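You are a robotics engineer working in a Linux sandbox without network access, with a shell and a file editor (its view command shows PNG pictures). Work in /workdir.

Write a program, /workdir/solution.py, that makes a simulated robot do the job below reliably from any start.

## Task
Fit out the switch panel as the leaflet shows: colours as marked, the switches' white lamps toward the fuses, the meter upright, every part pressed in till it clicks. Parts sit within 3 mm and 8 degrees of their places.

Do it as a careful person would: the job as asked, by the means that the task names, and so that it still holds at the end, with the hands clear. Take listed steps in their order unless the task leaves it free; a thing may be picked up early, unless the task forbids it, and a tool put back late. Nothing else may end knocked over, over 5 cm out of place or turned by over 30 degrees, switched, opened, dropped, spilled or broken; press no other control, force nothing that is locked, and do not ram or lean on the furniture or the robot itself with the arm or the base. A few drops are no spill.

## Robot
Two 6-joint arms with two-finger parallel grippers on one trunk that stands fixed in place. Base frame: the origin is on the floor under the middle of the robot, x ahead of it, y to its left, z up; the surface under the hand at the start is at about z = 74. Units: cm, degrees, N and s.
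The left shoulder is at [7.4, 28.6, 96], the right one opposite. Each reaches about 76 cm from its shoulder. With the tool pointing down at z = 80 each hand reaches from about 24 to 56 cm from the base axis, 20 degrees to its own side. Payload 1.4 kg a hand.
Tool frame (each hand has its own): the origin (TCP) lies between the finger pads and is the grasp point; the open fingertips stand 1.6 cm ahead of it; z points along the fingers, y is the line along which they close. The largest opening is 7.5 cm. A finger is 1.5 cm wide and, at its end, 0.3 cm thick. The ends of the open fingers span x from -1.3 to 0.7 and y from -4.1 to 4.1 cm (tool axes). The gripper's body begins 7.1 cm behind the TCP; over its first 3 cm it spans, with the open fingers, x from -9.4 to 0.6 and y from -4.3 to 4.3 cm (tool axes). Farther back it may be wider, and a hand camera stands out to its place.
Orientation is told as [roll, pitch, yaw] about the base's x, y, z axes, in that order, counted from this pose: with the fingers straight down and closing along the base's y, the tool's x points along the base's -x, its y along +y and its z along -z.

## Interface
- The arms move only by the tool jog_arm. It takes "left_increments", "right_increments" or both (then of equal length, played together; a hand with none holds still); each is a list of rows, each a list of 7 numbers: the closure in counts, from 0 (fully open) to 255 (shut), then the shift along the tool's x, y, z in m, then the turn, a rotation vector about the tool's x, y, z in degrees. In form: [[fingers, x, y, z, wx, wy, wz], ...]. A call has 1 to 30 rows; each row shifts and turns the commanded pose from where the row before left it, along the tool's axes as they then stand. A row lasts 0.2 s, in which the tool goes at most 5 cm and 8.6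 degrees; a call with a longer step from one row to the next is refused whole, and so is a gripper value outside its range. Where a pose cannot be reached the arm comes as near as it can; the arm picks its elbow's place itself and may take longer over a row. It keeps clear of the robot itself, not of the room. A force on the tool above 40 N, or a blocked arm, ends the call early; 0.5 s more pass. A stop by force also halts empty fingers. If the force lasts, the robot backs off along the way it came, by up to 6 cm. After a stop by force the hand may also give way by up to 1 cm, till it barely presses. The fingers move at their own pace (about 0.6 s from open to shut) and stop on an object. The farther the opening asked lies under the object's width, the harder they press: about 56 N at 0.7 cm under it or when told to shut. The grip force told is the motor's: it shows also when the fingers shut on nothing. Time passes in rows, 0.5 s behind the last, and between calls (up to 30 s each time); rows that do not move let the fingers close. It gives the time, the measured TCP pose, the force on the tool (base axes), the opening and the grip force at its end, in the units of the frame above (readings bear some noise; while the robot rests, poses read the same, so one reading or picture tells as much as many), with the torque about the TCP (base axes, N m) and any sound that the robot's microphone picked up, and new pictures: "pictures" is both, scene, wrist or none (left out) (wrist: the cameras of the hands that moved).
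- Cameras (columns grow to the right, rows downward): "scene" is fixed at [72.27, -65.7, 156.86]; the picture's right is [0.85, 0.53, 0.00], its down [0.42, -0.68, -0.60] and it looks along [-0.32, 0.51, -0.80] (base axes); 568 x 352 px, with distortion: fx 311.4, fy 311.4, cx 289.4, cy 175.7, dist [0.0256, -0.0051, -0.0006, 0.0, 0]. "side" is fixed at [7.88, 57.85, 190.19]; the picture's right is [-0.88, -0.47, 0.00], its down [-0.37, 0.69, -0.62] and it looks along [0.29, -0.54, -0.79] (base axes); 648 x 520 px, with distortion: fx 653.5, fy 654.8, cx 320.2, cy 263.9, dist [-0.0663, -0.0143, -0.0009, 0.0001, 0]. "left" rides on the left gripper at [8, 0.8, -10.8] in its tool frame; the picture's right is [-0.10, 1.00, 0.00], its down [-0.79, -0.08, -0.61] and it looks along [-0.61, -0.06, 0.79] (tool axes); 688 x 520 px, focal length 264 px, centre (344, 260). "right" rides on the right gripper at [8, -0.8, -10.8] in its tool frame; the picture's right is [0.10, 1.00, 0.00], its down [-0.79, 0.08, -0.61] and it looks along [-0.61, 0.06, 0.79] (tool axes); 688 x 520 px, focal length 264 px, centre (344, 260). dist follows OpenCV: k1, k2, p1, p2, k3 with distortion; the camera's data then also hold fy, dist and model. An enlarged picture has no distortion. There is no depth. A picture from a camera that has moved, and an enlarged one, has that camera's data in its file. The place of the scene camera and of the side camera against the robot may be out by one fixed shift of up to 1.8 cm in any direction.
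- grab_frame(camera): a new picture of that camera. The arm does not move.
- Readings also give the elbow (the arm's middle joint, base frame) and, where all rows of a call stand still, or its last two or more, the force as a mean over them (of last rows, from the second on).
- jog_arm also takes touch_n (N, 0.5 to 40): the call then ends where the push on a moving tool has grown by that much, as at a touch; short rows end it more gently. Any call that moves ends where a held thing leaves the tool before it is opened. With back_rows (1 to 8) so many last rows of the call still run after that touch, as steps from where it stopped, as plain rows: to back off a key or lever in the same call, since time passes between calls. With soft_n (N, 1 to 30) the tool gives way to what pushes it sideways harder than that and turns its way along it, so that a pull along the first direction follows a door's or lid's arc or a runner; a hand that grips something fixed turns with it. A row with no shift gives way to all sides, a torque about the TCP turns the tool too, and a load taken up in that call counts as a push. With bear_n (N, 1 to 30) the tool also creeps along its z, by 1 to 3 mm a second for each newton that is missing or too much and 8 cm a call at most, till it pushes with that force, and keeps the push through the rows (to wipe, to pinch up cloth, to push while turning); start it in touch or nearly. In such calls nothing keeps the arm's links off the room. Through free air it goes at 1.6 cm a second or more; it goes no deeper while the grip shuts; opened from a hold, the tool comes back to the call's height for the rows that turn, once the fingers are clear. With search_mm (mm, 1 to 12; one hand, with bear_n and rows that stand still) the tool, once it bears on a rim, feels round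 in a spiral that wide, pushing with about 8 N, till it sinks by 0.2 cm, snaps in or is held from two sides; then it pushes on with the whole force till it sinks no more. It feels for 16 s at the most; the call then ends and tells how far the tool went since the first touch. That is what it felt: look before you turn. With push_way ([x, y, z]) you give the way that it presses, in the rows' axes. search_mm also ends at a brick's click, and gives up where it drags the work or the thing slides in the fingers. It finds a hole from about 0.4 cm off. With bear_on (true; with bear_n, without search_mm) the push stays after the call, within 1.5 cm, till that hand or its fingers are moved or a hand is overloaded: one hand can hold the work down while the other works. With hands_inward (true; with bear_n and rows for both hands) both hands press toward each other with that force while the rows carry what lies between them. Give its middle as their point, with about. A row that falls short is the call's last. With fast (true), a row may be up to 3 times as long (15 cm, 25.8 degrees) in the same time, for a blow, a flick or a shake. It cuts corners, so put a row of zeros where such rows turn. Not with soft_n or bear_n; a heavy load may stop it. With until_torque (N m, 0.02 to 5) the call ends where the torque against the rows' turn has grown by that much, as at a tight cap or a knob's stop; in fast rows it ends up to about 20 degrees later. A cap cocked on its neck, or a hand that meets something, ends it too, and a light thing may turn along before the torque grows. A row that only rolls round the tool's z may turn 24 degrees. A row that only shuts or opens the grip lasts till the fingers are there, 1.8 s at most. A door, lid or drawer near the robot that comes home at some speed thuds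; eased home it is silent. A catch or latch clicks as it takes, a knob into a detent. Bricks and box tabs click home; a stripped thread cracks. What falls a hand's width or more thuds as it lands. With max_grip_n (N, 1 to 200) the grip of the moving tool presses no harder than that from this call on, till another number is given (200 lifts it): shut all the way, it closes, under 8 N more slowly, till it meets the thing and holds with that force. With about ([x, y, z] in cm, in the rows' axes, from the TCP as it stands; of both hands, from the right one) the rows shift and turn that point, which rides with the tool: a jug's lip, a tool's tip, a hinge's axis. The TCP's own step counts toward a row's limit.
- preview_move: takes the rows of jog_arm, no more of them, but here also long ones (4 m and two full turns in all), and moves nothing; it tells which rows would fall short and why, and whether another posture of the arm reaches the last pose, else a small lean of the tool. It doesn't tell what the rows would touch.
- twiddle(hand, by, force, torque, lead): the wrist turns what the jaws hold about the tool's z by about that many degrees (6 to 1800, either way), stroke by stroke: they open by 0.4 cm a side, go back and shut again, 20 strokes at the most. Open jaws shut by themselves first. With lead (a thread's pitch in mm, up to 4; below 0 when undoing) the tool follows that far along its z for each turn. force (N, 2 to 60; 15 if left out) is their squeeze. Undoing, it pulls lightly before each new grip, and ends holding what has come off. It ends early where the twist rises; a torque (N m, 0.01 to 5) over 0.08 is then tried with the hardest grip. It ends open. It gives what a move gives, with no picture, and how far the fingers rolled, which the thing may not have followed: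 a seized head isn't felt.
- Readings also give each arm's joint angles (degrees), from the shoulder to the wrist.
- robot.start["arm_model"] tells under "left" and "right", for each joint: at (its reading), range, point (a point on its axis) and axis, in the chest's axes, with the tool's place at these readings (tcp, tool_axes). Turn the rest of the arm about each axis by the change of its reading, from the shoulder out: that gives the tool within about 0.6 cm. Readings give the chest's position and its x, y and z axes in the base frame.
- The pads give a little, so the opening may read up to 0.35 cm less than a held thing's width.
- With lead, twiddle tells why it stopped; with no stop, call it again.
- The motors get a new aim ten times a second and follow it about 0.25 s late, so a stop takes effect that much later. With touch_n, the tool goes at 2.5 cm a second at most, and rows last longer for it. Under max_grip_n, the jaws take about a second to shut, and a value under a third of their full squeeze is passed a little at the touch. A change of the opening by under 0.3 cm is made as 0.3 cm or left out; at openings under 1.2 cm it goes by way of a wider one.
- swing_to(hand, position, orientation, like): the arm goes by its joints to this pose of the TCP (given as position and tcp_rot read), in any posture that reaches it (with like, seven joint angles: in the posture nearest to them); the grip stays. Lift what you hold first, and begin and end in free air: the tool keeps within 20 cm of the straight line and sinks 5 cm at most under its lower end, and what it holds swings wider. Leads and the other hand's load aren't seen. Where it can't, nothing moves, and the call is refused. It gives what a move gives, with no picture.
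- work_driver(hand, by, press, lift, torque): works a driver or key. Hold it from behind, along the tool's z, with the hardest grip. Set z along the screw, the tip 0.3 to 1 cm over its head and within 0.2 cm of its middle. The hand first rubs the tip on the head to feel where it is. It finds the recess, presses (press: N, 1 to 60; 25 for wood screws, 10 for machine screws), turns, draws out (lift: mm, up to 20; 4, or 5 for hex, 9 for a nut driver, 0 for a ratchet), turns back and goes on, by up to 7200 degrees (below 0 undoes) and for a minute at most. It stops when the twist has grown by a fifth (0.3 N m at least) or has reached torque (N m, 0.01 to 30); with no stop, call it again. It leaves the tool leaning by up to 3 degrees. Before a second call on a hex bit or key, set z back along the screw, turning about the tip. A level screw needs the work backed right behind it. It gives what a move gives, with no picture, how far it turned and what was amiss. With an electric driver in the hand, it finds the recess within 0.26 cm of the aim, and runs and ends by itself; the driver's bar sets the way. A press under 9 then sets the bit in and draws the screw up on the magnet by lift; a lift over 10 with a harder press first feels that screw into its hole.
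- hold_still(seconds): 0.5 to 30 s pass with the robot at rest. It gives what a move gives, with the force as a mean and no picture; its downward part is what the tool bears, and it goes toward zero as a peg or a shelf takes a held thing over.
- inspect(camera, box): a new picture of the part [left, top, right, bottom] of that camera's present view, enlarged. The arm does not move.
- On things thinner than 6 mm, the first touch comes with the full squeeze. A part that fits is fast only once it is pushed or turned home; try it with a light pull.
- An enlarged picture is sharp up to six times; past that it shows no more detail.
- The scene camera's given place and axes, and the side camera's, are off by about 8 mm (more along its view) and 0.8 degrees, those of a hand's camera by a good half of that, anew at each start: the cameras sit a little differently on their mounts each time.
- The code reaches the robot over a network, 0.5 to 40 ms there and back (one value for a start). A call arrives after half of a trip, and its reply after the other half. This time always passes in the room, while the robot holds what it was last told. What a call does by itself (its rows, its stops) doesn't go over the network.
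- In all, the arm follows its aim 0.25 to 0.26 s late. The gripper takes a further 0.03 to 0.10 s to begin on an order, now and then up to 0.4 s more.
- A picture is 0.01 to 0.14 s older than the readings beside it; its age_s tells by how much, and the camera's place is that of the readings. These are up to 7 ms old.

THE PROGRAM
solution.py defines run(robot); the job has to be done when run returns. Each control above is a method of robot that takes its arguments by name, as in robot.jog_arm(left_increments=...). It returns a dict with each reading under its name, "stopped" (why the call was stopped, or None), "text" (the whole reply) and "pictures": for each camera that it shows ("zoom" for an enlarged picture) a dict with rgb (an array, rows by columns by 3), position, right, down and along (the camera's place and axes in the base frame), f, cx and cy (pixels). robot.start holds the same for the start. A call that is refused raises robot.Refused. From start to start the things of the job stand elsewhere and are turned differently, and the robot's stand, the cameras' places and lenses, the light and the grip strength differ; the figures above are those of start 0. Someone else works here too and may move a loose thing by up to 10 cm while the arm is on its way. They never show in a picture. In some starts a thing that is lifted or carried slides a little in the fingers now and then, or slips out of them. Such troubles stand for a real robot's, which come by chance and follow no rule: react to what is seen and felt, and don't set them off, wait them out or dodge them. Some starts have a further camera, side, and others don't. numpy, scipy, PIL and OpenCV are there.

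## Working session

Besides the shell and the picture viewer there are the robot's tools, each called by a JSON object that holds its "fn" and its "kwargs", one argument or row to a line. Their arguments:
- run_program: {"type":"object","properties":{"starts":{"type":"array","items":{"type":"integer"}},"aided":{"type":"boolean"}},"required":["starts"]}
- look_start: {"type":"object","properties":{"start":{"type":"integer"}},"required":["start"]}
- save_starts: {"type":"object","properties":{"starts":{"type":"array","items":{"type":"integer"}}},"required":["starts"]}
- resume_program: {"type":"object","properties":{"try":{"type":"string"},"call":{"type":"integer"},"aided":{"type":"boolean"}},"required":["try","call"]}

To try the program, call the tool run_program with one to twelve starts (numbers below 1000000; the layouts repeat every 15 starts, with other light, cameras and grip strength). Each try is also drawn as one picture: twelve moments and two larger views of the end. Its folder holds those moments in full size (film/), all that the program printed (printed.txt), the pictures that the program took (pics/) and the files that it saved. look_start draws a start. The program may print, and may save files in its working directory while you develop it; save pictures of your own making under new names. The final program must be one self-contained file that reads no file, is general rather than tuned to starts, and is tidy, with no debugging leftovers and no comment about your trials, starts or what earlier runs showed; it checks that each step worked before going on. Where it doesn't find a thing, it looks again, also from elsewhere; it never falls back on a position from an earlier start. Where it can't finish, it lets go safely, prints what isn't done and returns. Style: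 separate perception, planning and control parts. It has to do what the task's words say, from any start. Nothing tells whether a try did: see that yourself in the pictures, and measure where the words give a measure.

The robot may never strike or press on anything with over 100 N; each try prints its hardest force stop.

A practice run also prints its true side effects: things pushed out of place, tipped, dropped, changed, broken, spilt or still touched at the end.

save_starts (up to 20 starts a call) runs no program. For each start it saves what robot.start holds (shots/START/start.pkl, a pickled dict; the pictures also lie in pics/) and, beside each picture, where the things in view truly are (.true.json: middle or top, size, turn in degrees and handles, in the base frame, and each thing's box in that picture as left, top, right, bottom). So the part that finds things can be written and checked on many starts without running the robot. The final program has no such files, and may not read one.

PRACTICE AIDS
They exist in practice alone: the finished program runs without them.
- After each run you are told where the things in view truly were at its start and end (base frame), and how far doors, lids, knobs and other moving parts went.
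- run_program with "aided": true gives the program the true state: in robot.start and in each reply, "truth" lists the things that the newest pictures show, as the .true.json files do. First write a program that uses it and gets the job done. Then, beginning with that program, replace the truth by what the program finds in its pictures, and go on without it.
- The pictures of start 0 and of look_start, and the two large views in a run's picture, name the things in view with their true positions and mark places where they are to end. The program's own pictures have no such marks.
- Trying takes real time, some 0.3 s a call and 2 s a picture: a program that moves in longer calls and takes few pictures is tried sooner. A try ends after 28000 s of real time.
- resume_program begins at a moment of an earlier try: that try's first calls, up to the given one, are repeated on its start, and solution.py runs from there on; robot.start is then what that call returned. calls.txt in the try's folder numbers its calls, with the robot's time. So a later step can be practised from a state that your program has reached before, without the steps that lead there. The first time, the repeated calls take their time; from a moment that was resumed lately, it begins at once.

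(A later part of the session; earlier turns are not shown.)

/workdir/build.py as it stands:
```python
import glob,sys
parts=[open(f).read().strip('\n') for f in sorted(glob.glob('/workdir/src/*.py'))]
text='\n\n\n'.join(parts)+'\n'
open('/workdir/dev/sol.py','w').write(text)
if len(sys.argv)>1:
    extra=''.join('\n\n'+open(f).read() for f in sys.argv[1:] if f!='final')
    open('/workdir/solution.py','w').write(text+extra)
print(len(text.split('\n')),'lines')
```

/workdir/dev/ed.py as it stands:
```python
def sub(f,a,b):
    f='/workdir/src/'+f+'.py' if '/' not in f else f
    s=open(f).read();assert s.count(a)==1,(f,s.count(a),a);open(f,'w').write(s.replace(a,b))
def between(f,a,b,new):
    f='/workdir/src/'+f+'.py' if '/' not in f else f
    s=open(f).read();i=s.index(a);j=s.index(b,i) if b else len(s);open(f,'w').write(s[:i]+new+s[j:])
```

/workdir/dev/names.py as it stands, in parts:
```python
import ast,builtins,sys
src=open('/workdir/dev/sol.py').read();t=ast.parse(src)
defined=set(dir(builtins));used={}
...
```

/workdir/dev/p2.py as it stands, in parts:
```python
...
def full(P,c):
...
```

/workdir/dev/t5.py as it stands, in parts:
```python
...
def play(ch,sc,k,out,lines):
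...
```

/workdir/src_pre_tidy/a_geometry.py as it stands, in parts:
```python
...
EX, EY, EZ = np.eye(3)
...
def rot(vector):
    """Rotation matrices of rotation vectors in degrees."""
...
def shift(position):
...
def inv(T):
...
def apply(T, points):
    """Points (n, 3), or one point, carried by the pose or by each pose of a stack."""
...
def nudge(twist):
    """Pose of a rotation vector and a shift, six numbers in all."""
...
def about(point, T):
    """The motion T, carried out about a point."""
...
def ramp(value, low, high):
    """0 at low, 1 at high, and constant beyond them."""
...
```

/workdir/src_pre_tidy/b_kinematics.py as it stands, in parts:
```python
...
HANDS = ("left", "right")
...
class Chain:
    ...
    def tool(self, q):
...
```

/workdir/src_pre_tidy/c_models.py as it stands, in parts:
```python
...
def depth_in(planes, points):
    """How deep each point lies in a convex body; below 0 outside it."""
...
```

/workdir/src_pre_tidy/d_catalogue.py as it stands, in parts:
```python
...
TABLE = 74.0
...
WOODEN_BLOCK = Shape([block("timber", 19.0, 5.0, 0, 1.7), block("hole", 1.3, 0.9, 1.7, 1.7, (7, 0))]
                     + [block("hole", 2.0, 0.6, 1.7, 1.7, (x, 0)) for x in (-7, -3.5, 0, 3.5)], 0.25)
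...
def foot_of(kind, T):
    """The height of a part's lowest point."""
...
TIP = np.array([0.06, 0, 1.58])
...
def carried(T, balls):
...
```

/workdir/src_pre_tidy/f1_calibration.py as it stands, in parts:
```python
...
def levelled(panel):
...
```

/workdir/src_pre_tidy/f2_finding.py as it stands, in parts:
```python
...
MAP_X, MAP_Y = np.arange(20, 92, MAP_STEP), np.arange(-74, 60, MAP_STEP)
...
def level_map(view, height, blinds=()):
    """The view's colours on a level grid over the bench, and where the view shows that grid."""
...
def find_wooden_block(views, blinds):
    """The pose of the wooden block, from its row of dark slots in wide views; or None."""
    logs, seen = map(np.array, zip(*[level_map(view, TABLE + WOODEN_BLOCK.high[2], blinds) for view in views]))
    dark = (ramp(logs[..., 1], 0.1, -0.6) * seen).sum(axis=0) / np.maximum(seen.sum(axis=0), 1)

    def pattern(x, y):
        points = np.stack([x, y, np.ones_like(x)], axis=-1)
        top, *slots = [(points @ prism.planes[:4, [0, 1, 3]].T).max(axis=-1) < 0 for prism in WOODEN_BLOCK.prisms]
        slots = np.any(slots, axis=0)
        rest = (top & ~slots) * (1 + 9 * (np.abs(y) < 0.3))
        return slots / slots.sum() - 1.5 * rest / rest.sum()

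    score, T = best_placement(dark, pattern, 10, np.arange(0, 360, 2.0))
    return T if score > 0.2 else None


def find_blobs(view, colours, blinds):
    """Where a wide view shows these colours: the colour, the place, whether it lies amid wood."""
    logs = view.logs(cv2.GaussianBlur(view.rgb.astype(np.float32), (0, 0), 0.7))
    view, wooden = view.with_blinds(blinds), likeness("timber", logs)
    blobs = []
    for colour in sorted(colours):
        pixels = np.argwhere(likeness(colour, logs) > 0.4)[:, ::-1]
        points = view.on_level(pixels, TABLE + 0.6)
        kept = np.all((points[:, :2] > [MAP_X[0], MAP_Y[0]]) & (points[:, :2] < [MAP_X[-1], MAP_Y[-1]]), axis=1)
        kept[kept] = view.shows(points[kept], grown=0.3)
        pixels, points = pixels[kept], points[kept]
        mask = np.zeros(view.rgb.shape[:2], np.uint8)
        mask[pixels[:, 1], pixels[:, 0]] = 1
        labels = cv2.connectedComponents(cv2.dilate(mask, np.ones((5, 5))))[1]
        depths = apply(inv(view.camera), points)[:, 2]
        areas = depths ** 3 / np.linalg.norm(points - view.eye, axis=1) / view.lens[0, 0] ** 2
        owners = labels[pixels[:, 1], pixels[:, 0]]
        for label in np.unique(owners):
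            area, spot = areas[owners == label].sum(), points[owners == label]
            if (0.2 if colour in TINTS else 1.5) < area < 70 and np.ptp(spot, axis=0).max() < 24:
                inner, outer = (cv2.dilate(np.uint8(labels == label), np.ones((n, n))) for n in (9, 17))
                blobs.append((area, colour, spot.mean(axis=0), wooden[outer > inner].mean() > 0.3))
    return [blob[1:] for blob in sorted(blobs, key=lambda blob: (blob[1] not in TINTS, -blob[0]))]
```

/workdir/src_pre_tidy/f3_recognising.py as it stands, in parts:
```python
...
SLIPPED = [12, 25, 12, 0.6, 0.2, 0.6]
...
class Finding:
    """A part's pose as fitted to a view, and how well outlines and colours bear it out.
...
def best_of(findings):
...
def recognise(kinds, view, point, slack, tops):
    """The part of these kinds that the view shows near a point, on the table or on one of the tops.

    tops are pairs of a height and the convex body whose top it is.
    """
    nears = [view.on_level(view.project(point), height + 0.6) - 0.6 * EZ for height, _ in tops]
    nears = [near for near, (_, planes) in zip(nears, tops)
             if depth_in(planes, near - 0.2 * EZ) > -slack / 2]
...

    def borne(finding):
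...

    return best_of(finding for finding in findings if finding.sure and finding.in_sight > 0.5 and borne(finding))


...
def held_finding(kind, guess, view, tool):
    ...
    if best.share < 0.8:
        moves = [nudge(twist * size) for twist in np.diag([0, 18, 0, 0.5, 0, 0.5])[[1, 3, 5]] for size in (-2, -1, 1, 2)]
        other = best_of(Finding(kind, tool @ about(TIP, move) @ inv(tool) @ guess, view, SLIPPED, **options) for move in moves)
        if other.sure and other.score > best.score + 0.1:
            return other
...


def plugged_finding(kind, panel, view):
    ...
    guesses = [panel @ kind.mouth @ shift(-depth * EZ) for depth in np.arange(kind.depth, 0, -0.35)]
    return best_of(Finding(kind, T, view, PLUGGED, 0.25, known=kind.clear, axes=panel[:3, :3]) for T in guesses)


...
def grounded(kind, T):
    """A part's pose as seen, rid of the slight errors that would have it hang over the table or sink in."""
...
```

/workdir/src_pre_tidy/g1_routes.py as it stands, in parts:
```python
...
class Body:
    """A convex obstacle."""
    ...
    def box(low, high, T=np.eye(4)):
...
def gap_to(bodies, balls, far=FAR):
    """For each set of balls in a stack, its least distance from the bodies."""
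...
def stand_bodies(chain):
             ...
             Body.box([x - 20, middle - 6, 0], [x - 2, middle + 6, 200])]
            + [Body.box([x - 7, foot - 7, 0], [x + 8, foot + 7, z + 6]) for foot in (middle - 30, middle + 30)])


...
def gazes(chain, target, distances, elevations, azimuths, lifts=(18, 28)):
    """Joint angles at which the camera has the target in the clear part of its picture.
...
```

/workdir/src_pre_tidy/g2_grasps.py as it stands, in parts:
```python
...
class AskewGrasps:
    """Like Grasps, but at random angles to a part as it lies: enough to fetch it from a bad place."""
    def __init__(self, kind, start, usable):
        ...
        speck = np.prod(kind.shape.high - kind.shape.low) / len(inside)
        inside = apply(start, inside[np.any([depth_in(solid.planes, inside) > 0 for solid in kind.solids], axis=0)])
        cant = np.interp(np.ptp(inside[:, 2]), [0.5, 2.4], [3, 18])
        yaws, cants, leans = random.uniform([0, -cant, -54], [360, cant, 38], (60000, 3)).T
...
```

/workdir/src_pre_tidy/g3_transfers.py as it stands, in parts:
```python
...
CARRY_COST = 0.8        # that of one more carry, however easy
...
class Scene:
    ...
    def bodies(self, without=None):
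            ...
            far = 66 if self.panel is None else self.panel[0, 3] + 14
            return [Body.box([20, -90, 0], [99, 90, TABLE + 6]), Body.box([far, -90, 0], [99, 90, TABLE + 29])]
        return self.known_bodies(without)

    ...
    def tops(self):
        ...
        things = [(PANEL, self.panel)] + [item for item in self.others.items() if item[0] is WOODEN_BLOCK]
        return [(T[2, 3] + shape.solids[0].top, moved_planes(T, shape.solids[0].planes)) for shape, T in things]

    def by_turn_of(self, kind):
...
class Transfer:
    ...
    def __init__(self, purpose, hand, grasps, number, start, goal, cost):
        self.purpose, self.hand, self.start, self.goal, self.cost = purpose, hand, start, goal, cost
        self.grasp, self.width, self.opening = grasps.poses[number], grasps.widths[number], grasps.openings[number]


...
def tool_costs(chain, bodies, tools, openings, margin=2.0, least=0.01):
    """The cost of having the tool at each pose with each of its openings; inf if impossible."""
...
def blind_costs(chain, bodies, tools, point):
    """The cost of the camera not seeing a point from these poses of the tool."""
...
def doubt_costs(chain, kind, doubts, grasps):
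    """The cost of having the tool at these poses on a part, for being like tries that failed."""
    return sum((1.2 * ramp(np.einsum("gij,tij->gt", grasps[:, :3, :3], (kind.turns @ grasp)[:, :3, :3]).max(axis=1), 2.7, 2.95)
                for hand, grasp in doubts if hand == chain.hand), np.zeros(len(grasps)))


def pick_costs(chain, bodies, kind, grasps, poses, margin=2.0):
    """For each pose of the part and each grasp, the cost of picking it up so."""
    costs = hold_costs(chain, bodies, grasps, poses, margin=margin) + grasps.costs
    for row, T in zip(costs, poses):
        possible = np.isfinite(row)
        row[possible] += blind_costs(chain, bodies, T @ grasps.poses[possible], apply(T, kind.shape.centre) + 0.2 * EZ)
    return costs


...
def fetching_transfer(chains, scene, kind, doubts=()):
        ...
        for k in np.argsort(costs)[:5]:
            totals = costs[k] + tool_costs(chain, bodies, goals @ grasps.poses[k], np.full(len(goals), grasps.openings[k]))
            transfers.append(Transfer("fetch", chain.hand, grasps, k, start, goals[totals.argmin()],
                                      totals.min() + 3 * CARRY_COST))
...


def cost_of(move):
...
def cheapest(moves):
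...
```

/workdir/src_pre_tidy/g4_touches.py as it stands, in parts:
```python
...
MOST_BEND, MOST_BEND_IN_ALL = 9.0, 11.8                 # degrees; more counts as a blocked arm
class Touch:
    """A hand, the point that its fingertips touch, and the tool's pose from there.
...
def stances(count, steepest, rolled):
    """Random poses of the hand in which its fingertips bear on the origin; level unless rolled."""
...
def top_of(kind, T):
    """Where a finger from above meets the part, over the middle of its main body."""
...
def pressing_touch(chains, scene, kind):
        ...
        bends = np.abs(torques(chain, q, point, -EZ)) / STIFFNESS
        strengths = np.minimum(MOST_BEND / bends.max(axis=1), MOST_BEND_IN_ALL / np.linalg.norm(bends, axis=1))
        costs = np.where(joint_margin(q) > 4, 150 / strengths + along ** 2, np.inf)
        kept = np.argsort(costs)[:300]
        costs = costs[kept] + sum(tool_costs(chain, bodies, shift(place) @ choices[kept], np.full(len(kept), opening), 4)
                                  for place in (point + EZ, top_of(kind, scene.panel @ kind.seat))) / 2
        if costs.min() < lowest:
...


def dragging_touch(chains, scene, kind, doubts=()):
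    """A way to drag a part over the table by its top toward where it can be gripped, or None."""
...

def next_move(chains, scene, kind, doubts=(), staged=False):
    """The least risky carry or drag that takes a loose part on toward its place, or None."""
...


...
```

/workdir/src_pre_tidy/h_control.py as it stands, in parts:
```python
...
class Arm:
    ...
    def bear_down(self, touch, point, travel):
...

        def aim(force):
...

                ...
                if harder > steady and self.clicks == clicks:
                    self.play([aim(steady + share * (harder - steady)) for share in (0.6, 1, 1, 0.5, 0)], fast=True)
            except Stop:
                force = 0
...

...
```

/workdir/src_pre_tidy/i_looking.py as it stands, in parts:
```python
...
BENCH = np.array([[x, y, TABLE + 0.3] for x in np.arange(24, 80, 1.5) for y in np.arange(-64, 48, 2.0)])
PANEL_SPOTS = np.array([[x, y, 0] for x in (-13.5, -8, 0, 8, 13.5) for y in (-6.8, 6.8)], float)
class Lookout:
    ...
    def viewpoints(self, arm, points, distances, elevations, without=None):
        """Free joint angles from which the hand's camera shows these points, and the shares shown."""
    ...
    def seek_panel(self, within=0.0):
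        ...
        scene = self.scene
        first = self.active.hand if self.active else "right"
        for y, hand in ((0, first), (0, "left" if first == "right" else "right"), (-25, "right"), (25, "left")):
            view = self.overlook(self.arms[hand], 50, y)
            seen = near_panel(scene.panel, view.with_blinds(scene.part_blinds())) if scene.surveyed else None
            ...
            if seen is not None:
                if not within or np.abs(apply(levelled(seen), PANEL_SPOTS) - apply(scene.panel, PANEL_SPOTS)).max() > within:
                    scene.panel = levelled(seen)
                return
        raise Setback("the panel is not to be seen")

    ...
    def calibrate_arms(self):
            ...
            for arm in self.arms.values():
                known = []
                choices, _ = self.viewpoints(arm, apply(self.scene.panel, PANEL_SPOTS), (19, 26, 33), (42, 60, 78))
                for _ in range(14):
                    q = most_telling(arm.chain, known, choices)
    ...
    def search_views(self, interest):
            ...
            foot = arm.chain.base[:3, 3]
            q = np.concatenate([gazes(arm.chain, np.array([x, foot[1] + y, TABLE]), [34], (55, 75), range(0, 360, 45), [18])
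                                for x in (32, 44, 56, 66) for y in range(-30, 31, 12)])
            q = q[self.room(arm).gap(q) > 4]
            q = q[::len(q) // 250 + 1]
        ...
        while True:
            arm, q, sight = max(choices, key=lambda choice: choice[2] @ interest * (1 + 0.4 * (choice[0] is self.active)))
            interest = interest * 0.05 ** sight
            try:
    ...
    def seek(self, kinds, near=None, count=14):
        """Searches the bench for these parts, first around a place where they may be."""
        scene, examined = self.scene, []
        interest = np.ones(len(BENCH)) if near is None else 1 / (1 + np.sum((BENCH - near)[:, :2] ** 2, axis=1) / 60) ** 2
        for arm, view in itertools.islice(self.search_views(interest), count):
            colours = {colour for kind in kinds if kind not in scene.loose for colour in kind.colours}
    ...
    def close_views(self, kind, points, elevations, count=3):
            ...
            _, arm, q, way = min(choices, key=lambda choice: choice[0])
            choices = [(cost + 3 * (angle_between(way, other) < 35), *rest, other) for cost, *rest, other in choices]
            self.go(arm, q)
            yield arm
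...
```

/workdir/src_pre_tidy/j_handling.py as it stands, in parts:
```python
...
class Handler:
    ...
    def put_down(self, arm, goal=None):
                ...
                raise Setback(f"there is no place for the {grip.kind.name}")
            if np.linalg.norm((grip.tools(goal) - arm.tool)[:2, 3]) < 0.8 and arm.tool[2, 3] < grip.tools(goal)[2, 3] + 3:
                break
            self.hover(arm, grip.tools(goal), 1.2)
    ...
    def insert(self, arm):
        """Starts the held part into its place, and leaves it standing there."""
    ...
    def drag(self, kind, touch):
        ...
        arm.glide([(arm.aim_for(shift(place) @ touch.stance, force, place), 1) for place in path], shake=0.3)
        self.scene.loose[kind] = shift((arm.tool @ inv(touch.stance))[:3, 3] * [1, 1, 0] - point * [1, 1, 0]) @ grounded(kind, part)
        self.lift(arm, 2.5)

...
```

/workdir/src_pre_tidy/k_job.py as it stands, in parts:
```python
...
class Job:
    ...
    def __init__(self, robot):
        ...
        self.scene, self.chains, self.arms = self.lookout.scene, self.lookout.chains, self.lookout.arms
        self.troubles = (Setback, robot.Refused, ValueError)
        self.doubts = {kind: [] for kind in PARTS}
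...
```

```bash
cd /workdir && cat > /tmp/tidy.py <<'EOF'
import sys
sys.path.insert(0,'/workdir/dev')
from ed import *
sub('f2_finding','''    logs, seen = map(np.array, zip(*[level_map(view, TABLE + WOODEN_BLOCK.high[2], blinds) for view in views]))
''','''    height = TABLE + WOODEN_BLOCK.high[2]
    logs, seen = map(np.array, zip(*[level_map(view, height, blinds) for view in views]))
''')
sub('f2_finding','''.max(axis=-1) < 0 for prism in WOODEN_BLOCK.prisms]''','''.max(axis=-1) < 0
                       for prism in WOODEN_BLOCK.prisms]''')
sub('f2_finding','''        kept = np.all((points[:, :2] > [MAP_X[0], MAP_Y[0]]) & (points[:, :2] < [MAP_X[-1], MAP_Y[-1]]), axis=1)
''','''        x, y, _ = points.T
        kept = (x > MAP_X[0]) & (x < MAP_X[-1]) & (y > MAP_Y[0]) & (y < MAP_Y[-1])
''')
sub('f3_recognising','''    return best_of(finding for finding in findings if finding.sure and finding.in_sight > 0.5 and borne(finding))''',
'''    return best_of(finding for finding in findings
                   if finding.sure and finding.in_sight > 0.5 and borne(finding))''')
sub('f3_recognising','''        moves = [nudge(twist * size) for twist in np.diag([0, 18, 0, 0.5, 0, 0.5])[[1, 3, 5]] for size in (-2, -1, 1, 2)]
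        other = best_of(Finding(kind, tool @ about(TIP, move) @ inv(tool) @ guess, view, SLIPPED, **options) for move in moves)
''','''        slips = [tool @ about(TIP, nudge(twist * size)) @ inv(tool)
                 for twist in np.diag([0, 18, 0, 0.5, 0, 0.5])[[1, 3, 5]] for size in (-2, -1, 1, 2)]
        other = best_of(Finding(kind, slip @ guess, view, SLIPPED, **options) for slip in slips)
''')
sub('f3_recognising','''axes=panel[:3, :3]) for T in guesses)''','''axes=panel[:3, :3])
                   for T in guesses)''')
sub('g1_routes','''foot + 7, z + 6]) for foot in (middle - 30, middle + 30)])''','''foot + 7, z + 6])
               for foot in (middle - 30, middle + 30)])''')
sub('g2_grasps','''        inside = apply(start, inside[np.any([depth_in(solid.planes, inside) > 0 for solid in kind.solids], axis=0)])
''','''        filled = np.any([depth_in(solid.planes, inside) > 0 for solid in kind.solids], axis=0)
        inside = apply(start, inside[filled])
''')
sub('g3_transfers','''TABLE + 6]), Body.box([far''','''TABLE + 6]),
                    Body.box([far''')
sub('g3_transfers','''shape.solids[0].planes)) for shape, T in things]''','''shape.solids[0].planes))
                for shape, T in things]''')
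sub('g3_transfers','''        self.grasp, self.width, self.opening = grasps.poses[number], grasps.widths[number], grasps.openings[number]
''','''        self.grasp = grasps.poses[number]
        self.width, self.opening = grasps.widths[number], grasps.openings[number]
''')
between('g3_transfers','    return sum((1.2 * ramp(np.einsum','\n\ndef pick_costs','''    costs = np.zeros(len(grasps))
    for hand, grasp in doubts:
        if hand == chain.hand:
            traces = np.einsum("gij,tij->gt", grasps[:, :3, :3], (kind.turns @ grasp)[:, :3, :3])
            costs += 1.2 * ramp(traces.max(axis=1), 2.7, 2.95)
    return costs
''')
sub('g3_transfers','''        possible = np.isfinite(row)
        row[possible] += blind_costs(chain, bodies, T @ grasps.poses[possible], apply(T, kind.shape.centre) + 0.2 * EZ)
''','''        possible, middle = np.isfinite(row), apply(T, kind.shape.centre)
        row[possible] += blind_costs(chain, bodies, T @ grasps.poses[possible], middle + 0.2 * EZ)
''')
sub('g3_transfers','''            totals = costs[k] + tool_costs(chain, bodies, goals @ grasps.poses[k], np.full(len(goals), grasps.openings[k]))
''','''            openings = np.full(len(goals), grasps.openings[k])
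            totals = costs[k] + tool_costs(chain, bodies, goals @ grasps.poses[k], openings)
''')
sub('g4_touches','''        strengths = np.minimum(MOST_BEND / bends.max(axis=1), MOST_BEND_IN_ALL''','''        strengths = np.minimum(MOST_BEND / bends.max(axis=1),
                               MOST_BEND_IN_ALL''')
sub('g4_touches','''        costs = costs[kept] + sum(tool_costs(chain, bodies, shift(place) @ choices[kept], np.full(len(kept), opening), 4)
''','''        openings = np.full(len(kept), opening)
        costs = costs[kept] + sum(tool_costs(chain, bodies, shift(place) @ choices[kept], openings, 4)
''')
between('g4_touches','def dragging_touch','def next_move','''def dragging_ways(chains, bodies, kind, start):
    """The free straight ways to drag a part, the first being none, and the cost of gripping it after each."""
    point, feet = top_of(kind, start), np.array([chain.base[:3, 3] for chain in chains])
    ways = np.array([[0, 0, 0]] + [length * rot(angle * EZ) @ EX for length in (2.5, 5, 8, 12, 17)
                                   for angle in range(0, 360, 15)])
    rim = np.c_[apply(start, kind.corners), np.zeros(len(kind.corners))]
    gaps = gap_to(bodies, carried(shift(np.linspace(0, ways, 20)), rim))
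    free = np.all(gaps >= np.minimum(0.8, gaps[0] - 0.05), axis=0)
    ways = ways[free & (point[0] + ways[:, 0] > min(point[0] - 1, 30))]
    grasps = AskewGrasps(kind, start, lambda tools: np.arange(len(tools)) < 1500)
    picks = np.hstack([pick_costs(chain, bodies, kind, grasps, shift(ways) @ start) for chain in chains])
    distances = np.linalg.norm((point + ways)[:, None, :2] - feet[:, :2], axis=2).min(axis=1)
    costs = np.minimum(np.sort(picks, axis=1)[:, :4].T, 9 + 0.2 * np.maximum(distances - 58, 0)).mean(axis=0)
    return ways, costs + 0.06 * np.linalg.norm(ways, axis=1)


def dragging_touch(chains, scene, kind, doubts=()):
    """A way to drag a part over the table by its top toward where it can be gripped, or None."""
    start, bodies = scene.loose[kind], scene.bodies(without=kind)
    if foot_of(kind, start) > TABLE + 0.7:
        return None
    point = top_of(kind, start)
    ways, costs = dragging_ways(chains, bodies, kind, start)
    tippiness = 2 * (point[2] - TABLE) / np.sort(kind.shape.high - kind.shape.low)[1]
    costs += tippiness + 4 * CARRY_COST
    choices, options, best = stances(12000, 66, rolled=True), [], None
    if kind.flat:       # shut fingertips in line with the blades could wedge between them
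        choices = choices[np.abs(choices[:, :3, 1] @ start[:3, 0]) < 0.85]
    for chain in chains:
        tools = shift(point) @ choices
        first = (tool_costs(chain, bodies, tools, np.zeros(len(tools)), margin=1)
                 + blind_costs(chain, bodies, tools, point)
                 + doubt_costs(chain, kind, doubts, inv(start) @ tools))
        usable = np.argsort(first)[:min(np.isfinite(first).sum(), 600)]
        options.append((chain, usable[::len(usable) // 100 + 1], first))
    for k in np.argsort(costs):
        if costs[k] > costs[0] - 0.5 or costs[k] + 2 > cost_of(best):
            break
        path = shift(point + np.linspace(0, ways[k], int(np.linalg.norm(ways[k]) / 2) + 2))
        for chain, usable, first in options:
            tools = (path[:, None] @ choices[usable]).reshape(-1, 4, 4)
            along = tool_costs(chain, bodies, tools, np.zeros(len(tools)), margin=1).reshape(len(path), -1)
            risks = np.maximum(along.max(axis=0), first[usable])
            best = cheapest([best] + [Touch(chain.hand, point, choices[n], way=ways[k], cost=costs[k] + risk)
                                      for n, risk in zip(usable, risks)])
    return best


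''')
sub('h_control','''                    self.play([aim(steady + share * (harder - steady)) for share in (0.6, 1, 1, 0.5, 0)], fast=True)
''','''                    jab = steady + (harder - steady) * np.array([0.6, 1, 1, 0.5, 0])
                    self.play([aim(push) for push in jab], fast=True)
''')
sub('i_looking','''        first = self.active.hand if self.active else "right"
        for y, hand in ((0, first), (0, "left" if first == "right" else "right"), (-25, "right"), (25, "left")):
''','''        first, second = HANDS if self.active is self.arms["left"] else HANDS[::-1]
        for y, hand in ((0, first), (0, second), (-25, "right"), (25, "left")):
''')
sub('i_looking','''                if not within or np.abs(apply(levelled(seen), PANEL_SPOTS) - apply(scene.panel, PANEL_SPOTS)).max() > within:
                    scene.panel = levelled(seen)
''','''                seen = levelled(seen)
                if not within or np.abs(apply(seen - scene.panel, PANEL_SPOTS)).max() > within:
                    scene.panel = seen
''')
sub('i_looking','''                known = []
                choices, _ = self.viewpoints(arm, apply(self.scene.panel, PANEL_SPOTS), (19, 26, 33), (42, 60, 78))
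''','''                known, spots = [], apply(self.scene.panel, PANEL_SPOTS)
                choices, _ = self.viewpoints(arm, spots, (19, 26, 33), (42, 60, 78))
''')
sub('i_looking','''            q = np.concatenate([gazes(arm.chain, np.array([x, foot[1] + y, TABLE]), [34], (55, 75), range(0, 360, 45), [18])
                                for x in (32, 44, 56, 66) for y in range(-30, 31, 12)])
''','''            targets = np.array([[x, foot[1] + y, TABLE] for x in (32, 44, 56, 66) for y in range(-30, 31, 12)])
            q = np.concatenate([gazes(arm.chain, target, [34], (55, 75), range(0, 360, 45), [18])
                                for target in targets])
''')
sub('i_looking','''            arm, q, sight = max(choices, key=lambda choice: choice[2] @ interest * (1 + 0.4 * (choice[0] is self.active)))
''','''            gains = [sight @ interest * (1.4 if arm is self.active else 1) for arm, _, sight in choices]
            arm, q, sight = choices[np.argmax(gains)]
''')
sub('i_looking','''        scene, examined = self.scene, []
        interest = np.ones(len(BENCH)) if near is None else 1 / (1 + np.sum((BENCH - near)[:, :2] ** 2, axis=1) / 60) ** 2
''','''        scene, examined, interest = self.scene, [], np.ones(len(BENCH))
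        if near is not None:
            interest /= (1 + np.sum((BENCH - near)[:, :2] ** 2, axis=1) / 60) ** 2
''')
sub('i_looking','''< 35), *rest, other) for cost, *rest, other in choices]''','''< 35), *rest, other)
                       for cost, *rest, other in choices]''')
sub('j_handling','''            if np.linalg.norm((grip.tools(goal) - arm.tool)[:2, 3]) < 0.8 and arm.tool[2, 3] < grip.tools(goal)[2, 3] + 3:
''','''            x, y, height = (arm.tool - grip.tools(goal))[:3, 3]
            if np.hypot(x, y) < 0.8 and height < 3:
''')
sub('j_handling','''        self.scene.loose[kind] = shift((arm.tool @ inv(touch.stance))[:3, 3] * [1, 1, 0] - point * [1, 1, 0]) @ grounded(kind, part)
''','''        gone = (arm.tool @ inv(touch.stance))[:3, 3] - point
        self.scene.loose[kind] = shift(gone * [1, 1, 0]) @ grounded(kind, part)
''')
sub('k_job','(Setback, robot.Refused, ValueError)','(Setback, robot.Refused, ValueError, LookupError, cv2.error)')
EOF
python3 /tmp/tidy.py && awk 'length>110 {print FILENAME":"FNR": "$0}' src/*.py; python3 build.py && python3 dev/names.py; cat dev/t5.py; cat dev/dv.py | head -20
```

```text
src/i_looking.py:150:             targets = np.array([[x, foot[1] + y, TABLE] for x in (32, 44, 56, 66) for y in range(-30, 31, 12)])
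2769 lines
undefined []
unused []
unread attrs []
long lines 1
from t3 import *
exec(open('mapd.py').read())
LEAF={0:(80.9,-11.7,-93),4:(86.8,7.6,-92),5:(80.4,9.7,-84)}
def scene_of(s):
    sc=true_scene(s,np.random.default_rng(s));x,y,a=LEAF.get(s,(sc.panel[0,3]+32.3,sc.panel[1,3],-90))
    if s in LEAF or 'panel leaflet' not in things(s): sc.others[LEAFLET]=pose(rot((a+90)*EZ)@rot(90*EX),[x,y,TABLE])
    sc.others.setdefault(WOODEN_BLOCK,pose(rot(-90*EZ),[sc.panel[0,3]+9,sc.panel[1,3]-26.2,TABLE]))
    return sc
def describe(ch,sc,k,m):
    if m is None: return 'NONE'
    c=ch[HANDS.index(m.hand)];b=sc.bodies(without=k);tool=shift(m.point)@m.stance if isinstance(m,Touch) else m.start@m.grasp
    g=gap_to(b,carried(tool,hand_balls(m.opening)));bl=blind_costs(c,b,tool[None],apply(sc.loose[k],k.shape.centre)+.2*EZ)[0]
    x=f'{m.hand[0]}{tilt_of(tool):.0f}'+(f' way{m.way[:2].round()}' if isinstance(m,Touch) else f'>{tilt_of(m.goal@m.grasp):.0f}')
    return f"{getattr(m,'purpose','DRAG')} {x} c{m.cost:.1f}"+(f' g{g:.1f}' if g<.6 else '')+(' BLIND' if bl else '')+(f' m{joint_margin(c.joints_for(tool)):.0f}' if joint_margin(c.joints_for(tool))<6 else '')
def play(ch,sc,k,out,lines):
    for n in range(7):
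        m=next_move(ch,sc,k,(),False);out.append(describe(ch,sc,k,m))
        if m is None: sc.loose.pop(k);return
        a=apply(sc.loose[k],k.shape.centre)
        if isinstance(m,Touch): sc.loose[k]=shift(m.way)@sc.loose[k];lines.append((a,a+m.way,(0,0,255)))
        elif m.purpose=='fit': sc.loose.pop(k);sc.fitted[k]=k.seat;return
        else: sc.loose[k]=m.goal
    out.append('LOOP')
if __name__=='__main__':
  for s in map(int,sys.argv[1:]):
    st=pickle.load(open(f'/workdir/shots/{s}/start.pkl','rb'));ch=[Chain(st,h) for h in HANDS];sc=scene_of(s);print('==',s,sc.panel[:2,3])
    for k in PARTS:
        if k not in sc.loose: continue
        t=time.time();out=[];p=apply(sc.loose[k],k.shape.centre)[:2].round();play(ch,sc,k,out,[]);print(s,k.name,p,' | '.join(out),f't{time.time()-t:.0f}',flush=True)
import sys; sys.path.insert(0,'/workdir/dev'); sys.path.insert(0,'/workdir')
from sol import *
import pickle,json,time
from mont import mont
np.set_printoptions(precision=2,suppress=True,linewidth=170)
def lens(p): return np.array([[p['f'],0,p['cx']-.5],[0,p['f'],p['cy']-.5],[0,0,1]])
def draw(view,items,txt='',crop=True,reach=0.06):
    im=cv2.resize(view.rgb[:,:,::-1],None,fx=2,fy=2,interpolation=cv2.INTER_LINEAR);allp=[]
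    for shape,T in items:
        pts,n,px,sc,f=find_edges(shape,T,view,reach)
        if not len(pts): continue
        u=view.project(apply(T,pts));allp.append(u)
        for a,b,g in zip(u,px,f):
            ok=g and np.linalg.norm(a-b)<1.5
            cv2.circle(im,tuple(np.round((a*2+.5)*8).astype(int)),14,(0,255,0) if ok else (255,0,255),-1,cv2.LINE_AA,3)
    if crop and allp:
        u=np.concatenate(allp)*2;c=(u.min(0)+u.max(0))/2;r=int(np.ptp(u,axis=0).max()*.6+20)
        M=np.array([[1,0,r-c[0]],[0,1,r-c[1]]]);im=cv2.warpAffine(im,M,(2*r,2*r));im=cv2.resize(im,(500,500),interpolation=cv2.INTER_AREA)
    cv2.putText(im,txt,(3,20),0,.65,(0,255,255),2)
    return im
```

```bash
cd /workdir && python3 - <<'EOF'
import sys
sys.path.insert(0,'/workdir/dev')
from ed import *
sub('i_looking','''            targets = np.array([[x, foot[1] + y, TABLE] for x in (32, 44, 56, 66) for y in range(-30, 31, 12)])
            q = np.concatenate([gazes(arm.chain, target, [34], (55, 75), range(0, 360, 45), [18])
''','''            targets = [(x, foot[1] + y, TABLE) for x in (32, 44, 56, 66) for y in range(-30, 31, 12)]
            q = np.concatenate([gazes(arm.chain, target, [34], (55, 75), range(0, 360, 45), [18])
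''')
EOF
export OMP_NUM_THREADS=1 OPENBLAS_NUM_THREADS=1
python3 build.py && python3 dev/names.py && rm -rf /tmp/old && mkdir /tmp/old && cp dev/*.py /tmp/old/ && python3 - <<'EOF'
import glob
open('/tmp/old/sol.py','w').write('\n\n\n'.join(open(f).read() for f in sorted(glob.glob('/workdir/src_pre_tidy/*.py'))))
s=open('/tmp/old/dv.py').read().replace("sys.path.insert(0,'/workdir/dev')","sys.path.insert(0,'/tmp/old')");open('/tmp/old/dv.py','w').write(s)
EOF
(cd /tmp/old && timeout 500 python3 t5.py 4 5 9 10 | sed 's/ t[0-9]*$//' > /tmp/o1.txt) & (cd dev && timeout 500 python3 t5.py 4 5 9 10 | sed 's/ t[0-9]*$//' > /tmp/o2.txt); wait; wc -l /tmp/o1.txt /tmp/o2.txt; diff /tmp/o1.txt /tmp/o2.txt && echo SAME; grep DRAG /tmp/o2.txt | cut -c1-150
```

```text
2769 lines
undefined []
unused []
unread attrs []
long lines 0
  52 /tmp/o1.txt
  52 /tmp/o2.txt
 104 total
SAME
4 blue fuse [ 75. -29.] DRAG r46 way[-10.  -6.] c10.7 | turn r33>33 c3.6 | fit l33>57 c0.0
5 yellow fuse [ 77. -15.] DRAG r56 way[-12. -12.] c10.4 | turn r33>33 c3.3 | fit r33>57 c0.0
9 orange fuse [ 67. -15.] DRAG r30 way[-8. -2.] c7.3 | turn r18>18 c2.9 | fit r33>57 c0.0
10 orange fuse [ 77. -38.] DRAG r54 way[-12. -12.] c17.1 BLIND | turn r39>39 c3.6 | fit r33>57 c0.0
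```

```bash
cd /workdir; for s in 43 44 51; do echo == $s; grep -B2 -A2 -E "TEXT.*(force|40)" runs/031_start$s/log.txt | cut -c1-220; done; grep -h TEXT runs/031_start*/log.txt | sed 's/[0-9.]\+/N/g' | cut -c1-140 | sort | uniq -c | sort -rn | head
```

```text
== 43
   f131 plugg yellow switch su0.65 sh0.75 in0.9 [ 1.14  0.87  0.3  -0.02  0.09  1.28] 
   f132 panel [-0.03  0.02  0.03 -0.01 -0.   -0.07]
   TEXT ['heard: snap', 'stopped in row 4 (right hand): the force on the tool passed its limit at 40 N (the readings are from after the stop); the commanded pose is now the me']
   press right lean4 str28 top80.53 travel1.28 clicks1 3:80.53 9:80.41 18:79.69
   -> RESULT yellow switch done=True proud=0.00 panel[ 47.58 -14.6 ] -89.5
--
   f149 plugg blue switch su0.63 sh0.72 in0.8 [ 4.3   1.93  0.22 -0.03  0.15  1.05] 
   f150 panel [-0.05 -0.01 -0.06  0.03 -0.   -0.06]
   TEXT ['heard: snap', 'stopped in row 2 (right hand): the force on the tool passed its limit at 40 N (the readings are from after the stop); the commanded pose is now the me']
   press right lean4 str29 top80.31 travel1.05 clicks1 3:80.30 10:79.86 19:79.56
   -> RESULT blue switch done=True proud=0.00 panel[ 47.55 -14.55] -89.4
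== 44
   f33 panel [-0.06  0.03  0.19 -0.09  0.08 -0.04]
   reach miss [ 0.1  -0.06  0.2 ]
   TEXT ['heard: snap', 'stopped in row 5 (left hand): the force on the tool passed its limit at 40 N (the readings are from after the stop); the commanded pose is now the mea']
   press left lean17 str25 top79.57 travel0.00 clicks1 3:79.34 8:79.29 17:79.22
   -> RESULT orange fuse done=True proud=0.00 panel[47.64 -5.03] -90.2
== 51
   f39 plugg red fuse su0.57 sh1.00 in0.9 [ 0.62  0.76 -0.26  0.01 -0.    0.45] 
   f40 panel [-0.18 -0.01  0.   -0.11  0.19 -0.06]
   TEXT ['heard: snap', 'stopped in row 5 (right hand): the force on the tool passed its limit at 40 N (the readings are from after the stop); the commanded pose is now the me']
   press right lean9 str27 top80.11 travel0.45 clicks1 3:79.56 9:79.48 18:79.28
   -> RESULT red fuse done=True proud=0.00 panel[ 47.07 -14.52] -88.5
    137    TEXT ['heard: snap']
     10    TEXT ['stopped in row N (right hand): the arm was blocked; the commanded pose is now the measured one']
      6    TEXT ['stopped in row N (left hand): the arm was blocked (hand on something outside); the commanded pose is now the measured one']
      5    TEXT ['stopped in row N (right hand): the arm was blocked (hand on something outside); the commanded pose is now the measured one']
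      3    TEXT ['stopped in row N (left hand): the arm was blocked; the commanded pose is now the measured one']
      3    TEXT ['heard: snap', 'stopped in row N (right hand): the force on the tool passed its limit at N N (the readings are from after the stop)
      2    TEXT ['stopped in row N (right hand): the held thing left the tool; the commanded pose is now the measured one']
      1    TEXT ['stopped in row N (left hand): the held thing left the tool; the commanded pose is now the measured one']
      1    TEXT ['heard: snap', 'stopped in row N (right hand): the arm was blocked; the commanded pose is now the measured one']
      1    TEXT ['heard: snap', 'stopped in row N (right hand): the arm was blocked (hand on something outside); the commanded pose is now the measu
```

```bash
cd /workdir && python3 build.py final && python3 -m py_compile solution.py && grep -n -E "print\(|open\(|pickle|truth|import " solution.py; cp solution.py v/solution_032_final.py; md5sum solution.py
```

```text
2769 lines
7:import copy
8:import functools
9:import itertools
11:import cv2
12:import numpy as np
13:from scipy.linalg import block_diag
14:from scipy.ndimage import gaussian_filter1d
15:from scipy.optimize import least_squares
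16:from scipy.spatial import ConvexHull
17:from scipy.spatial.transform import Rotation
2000:            print(f"The {self.hand} arm keeps its aim: {refusal}")
2299:                print(f"A viewpoint is left out: {setback}")
2670:            print(f"Setback: {trouble}")
2766:        print("Not done: " + ", ".join(kind.name for kind in left_over))
2768:        print("All parts are in the panel and pressed home.")
e24b37830ea219fdfe1d8e02e0e4b1e1  solution.py
```

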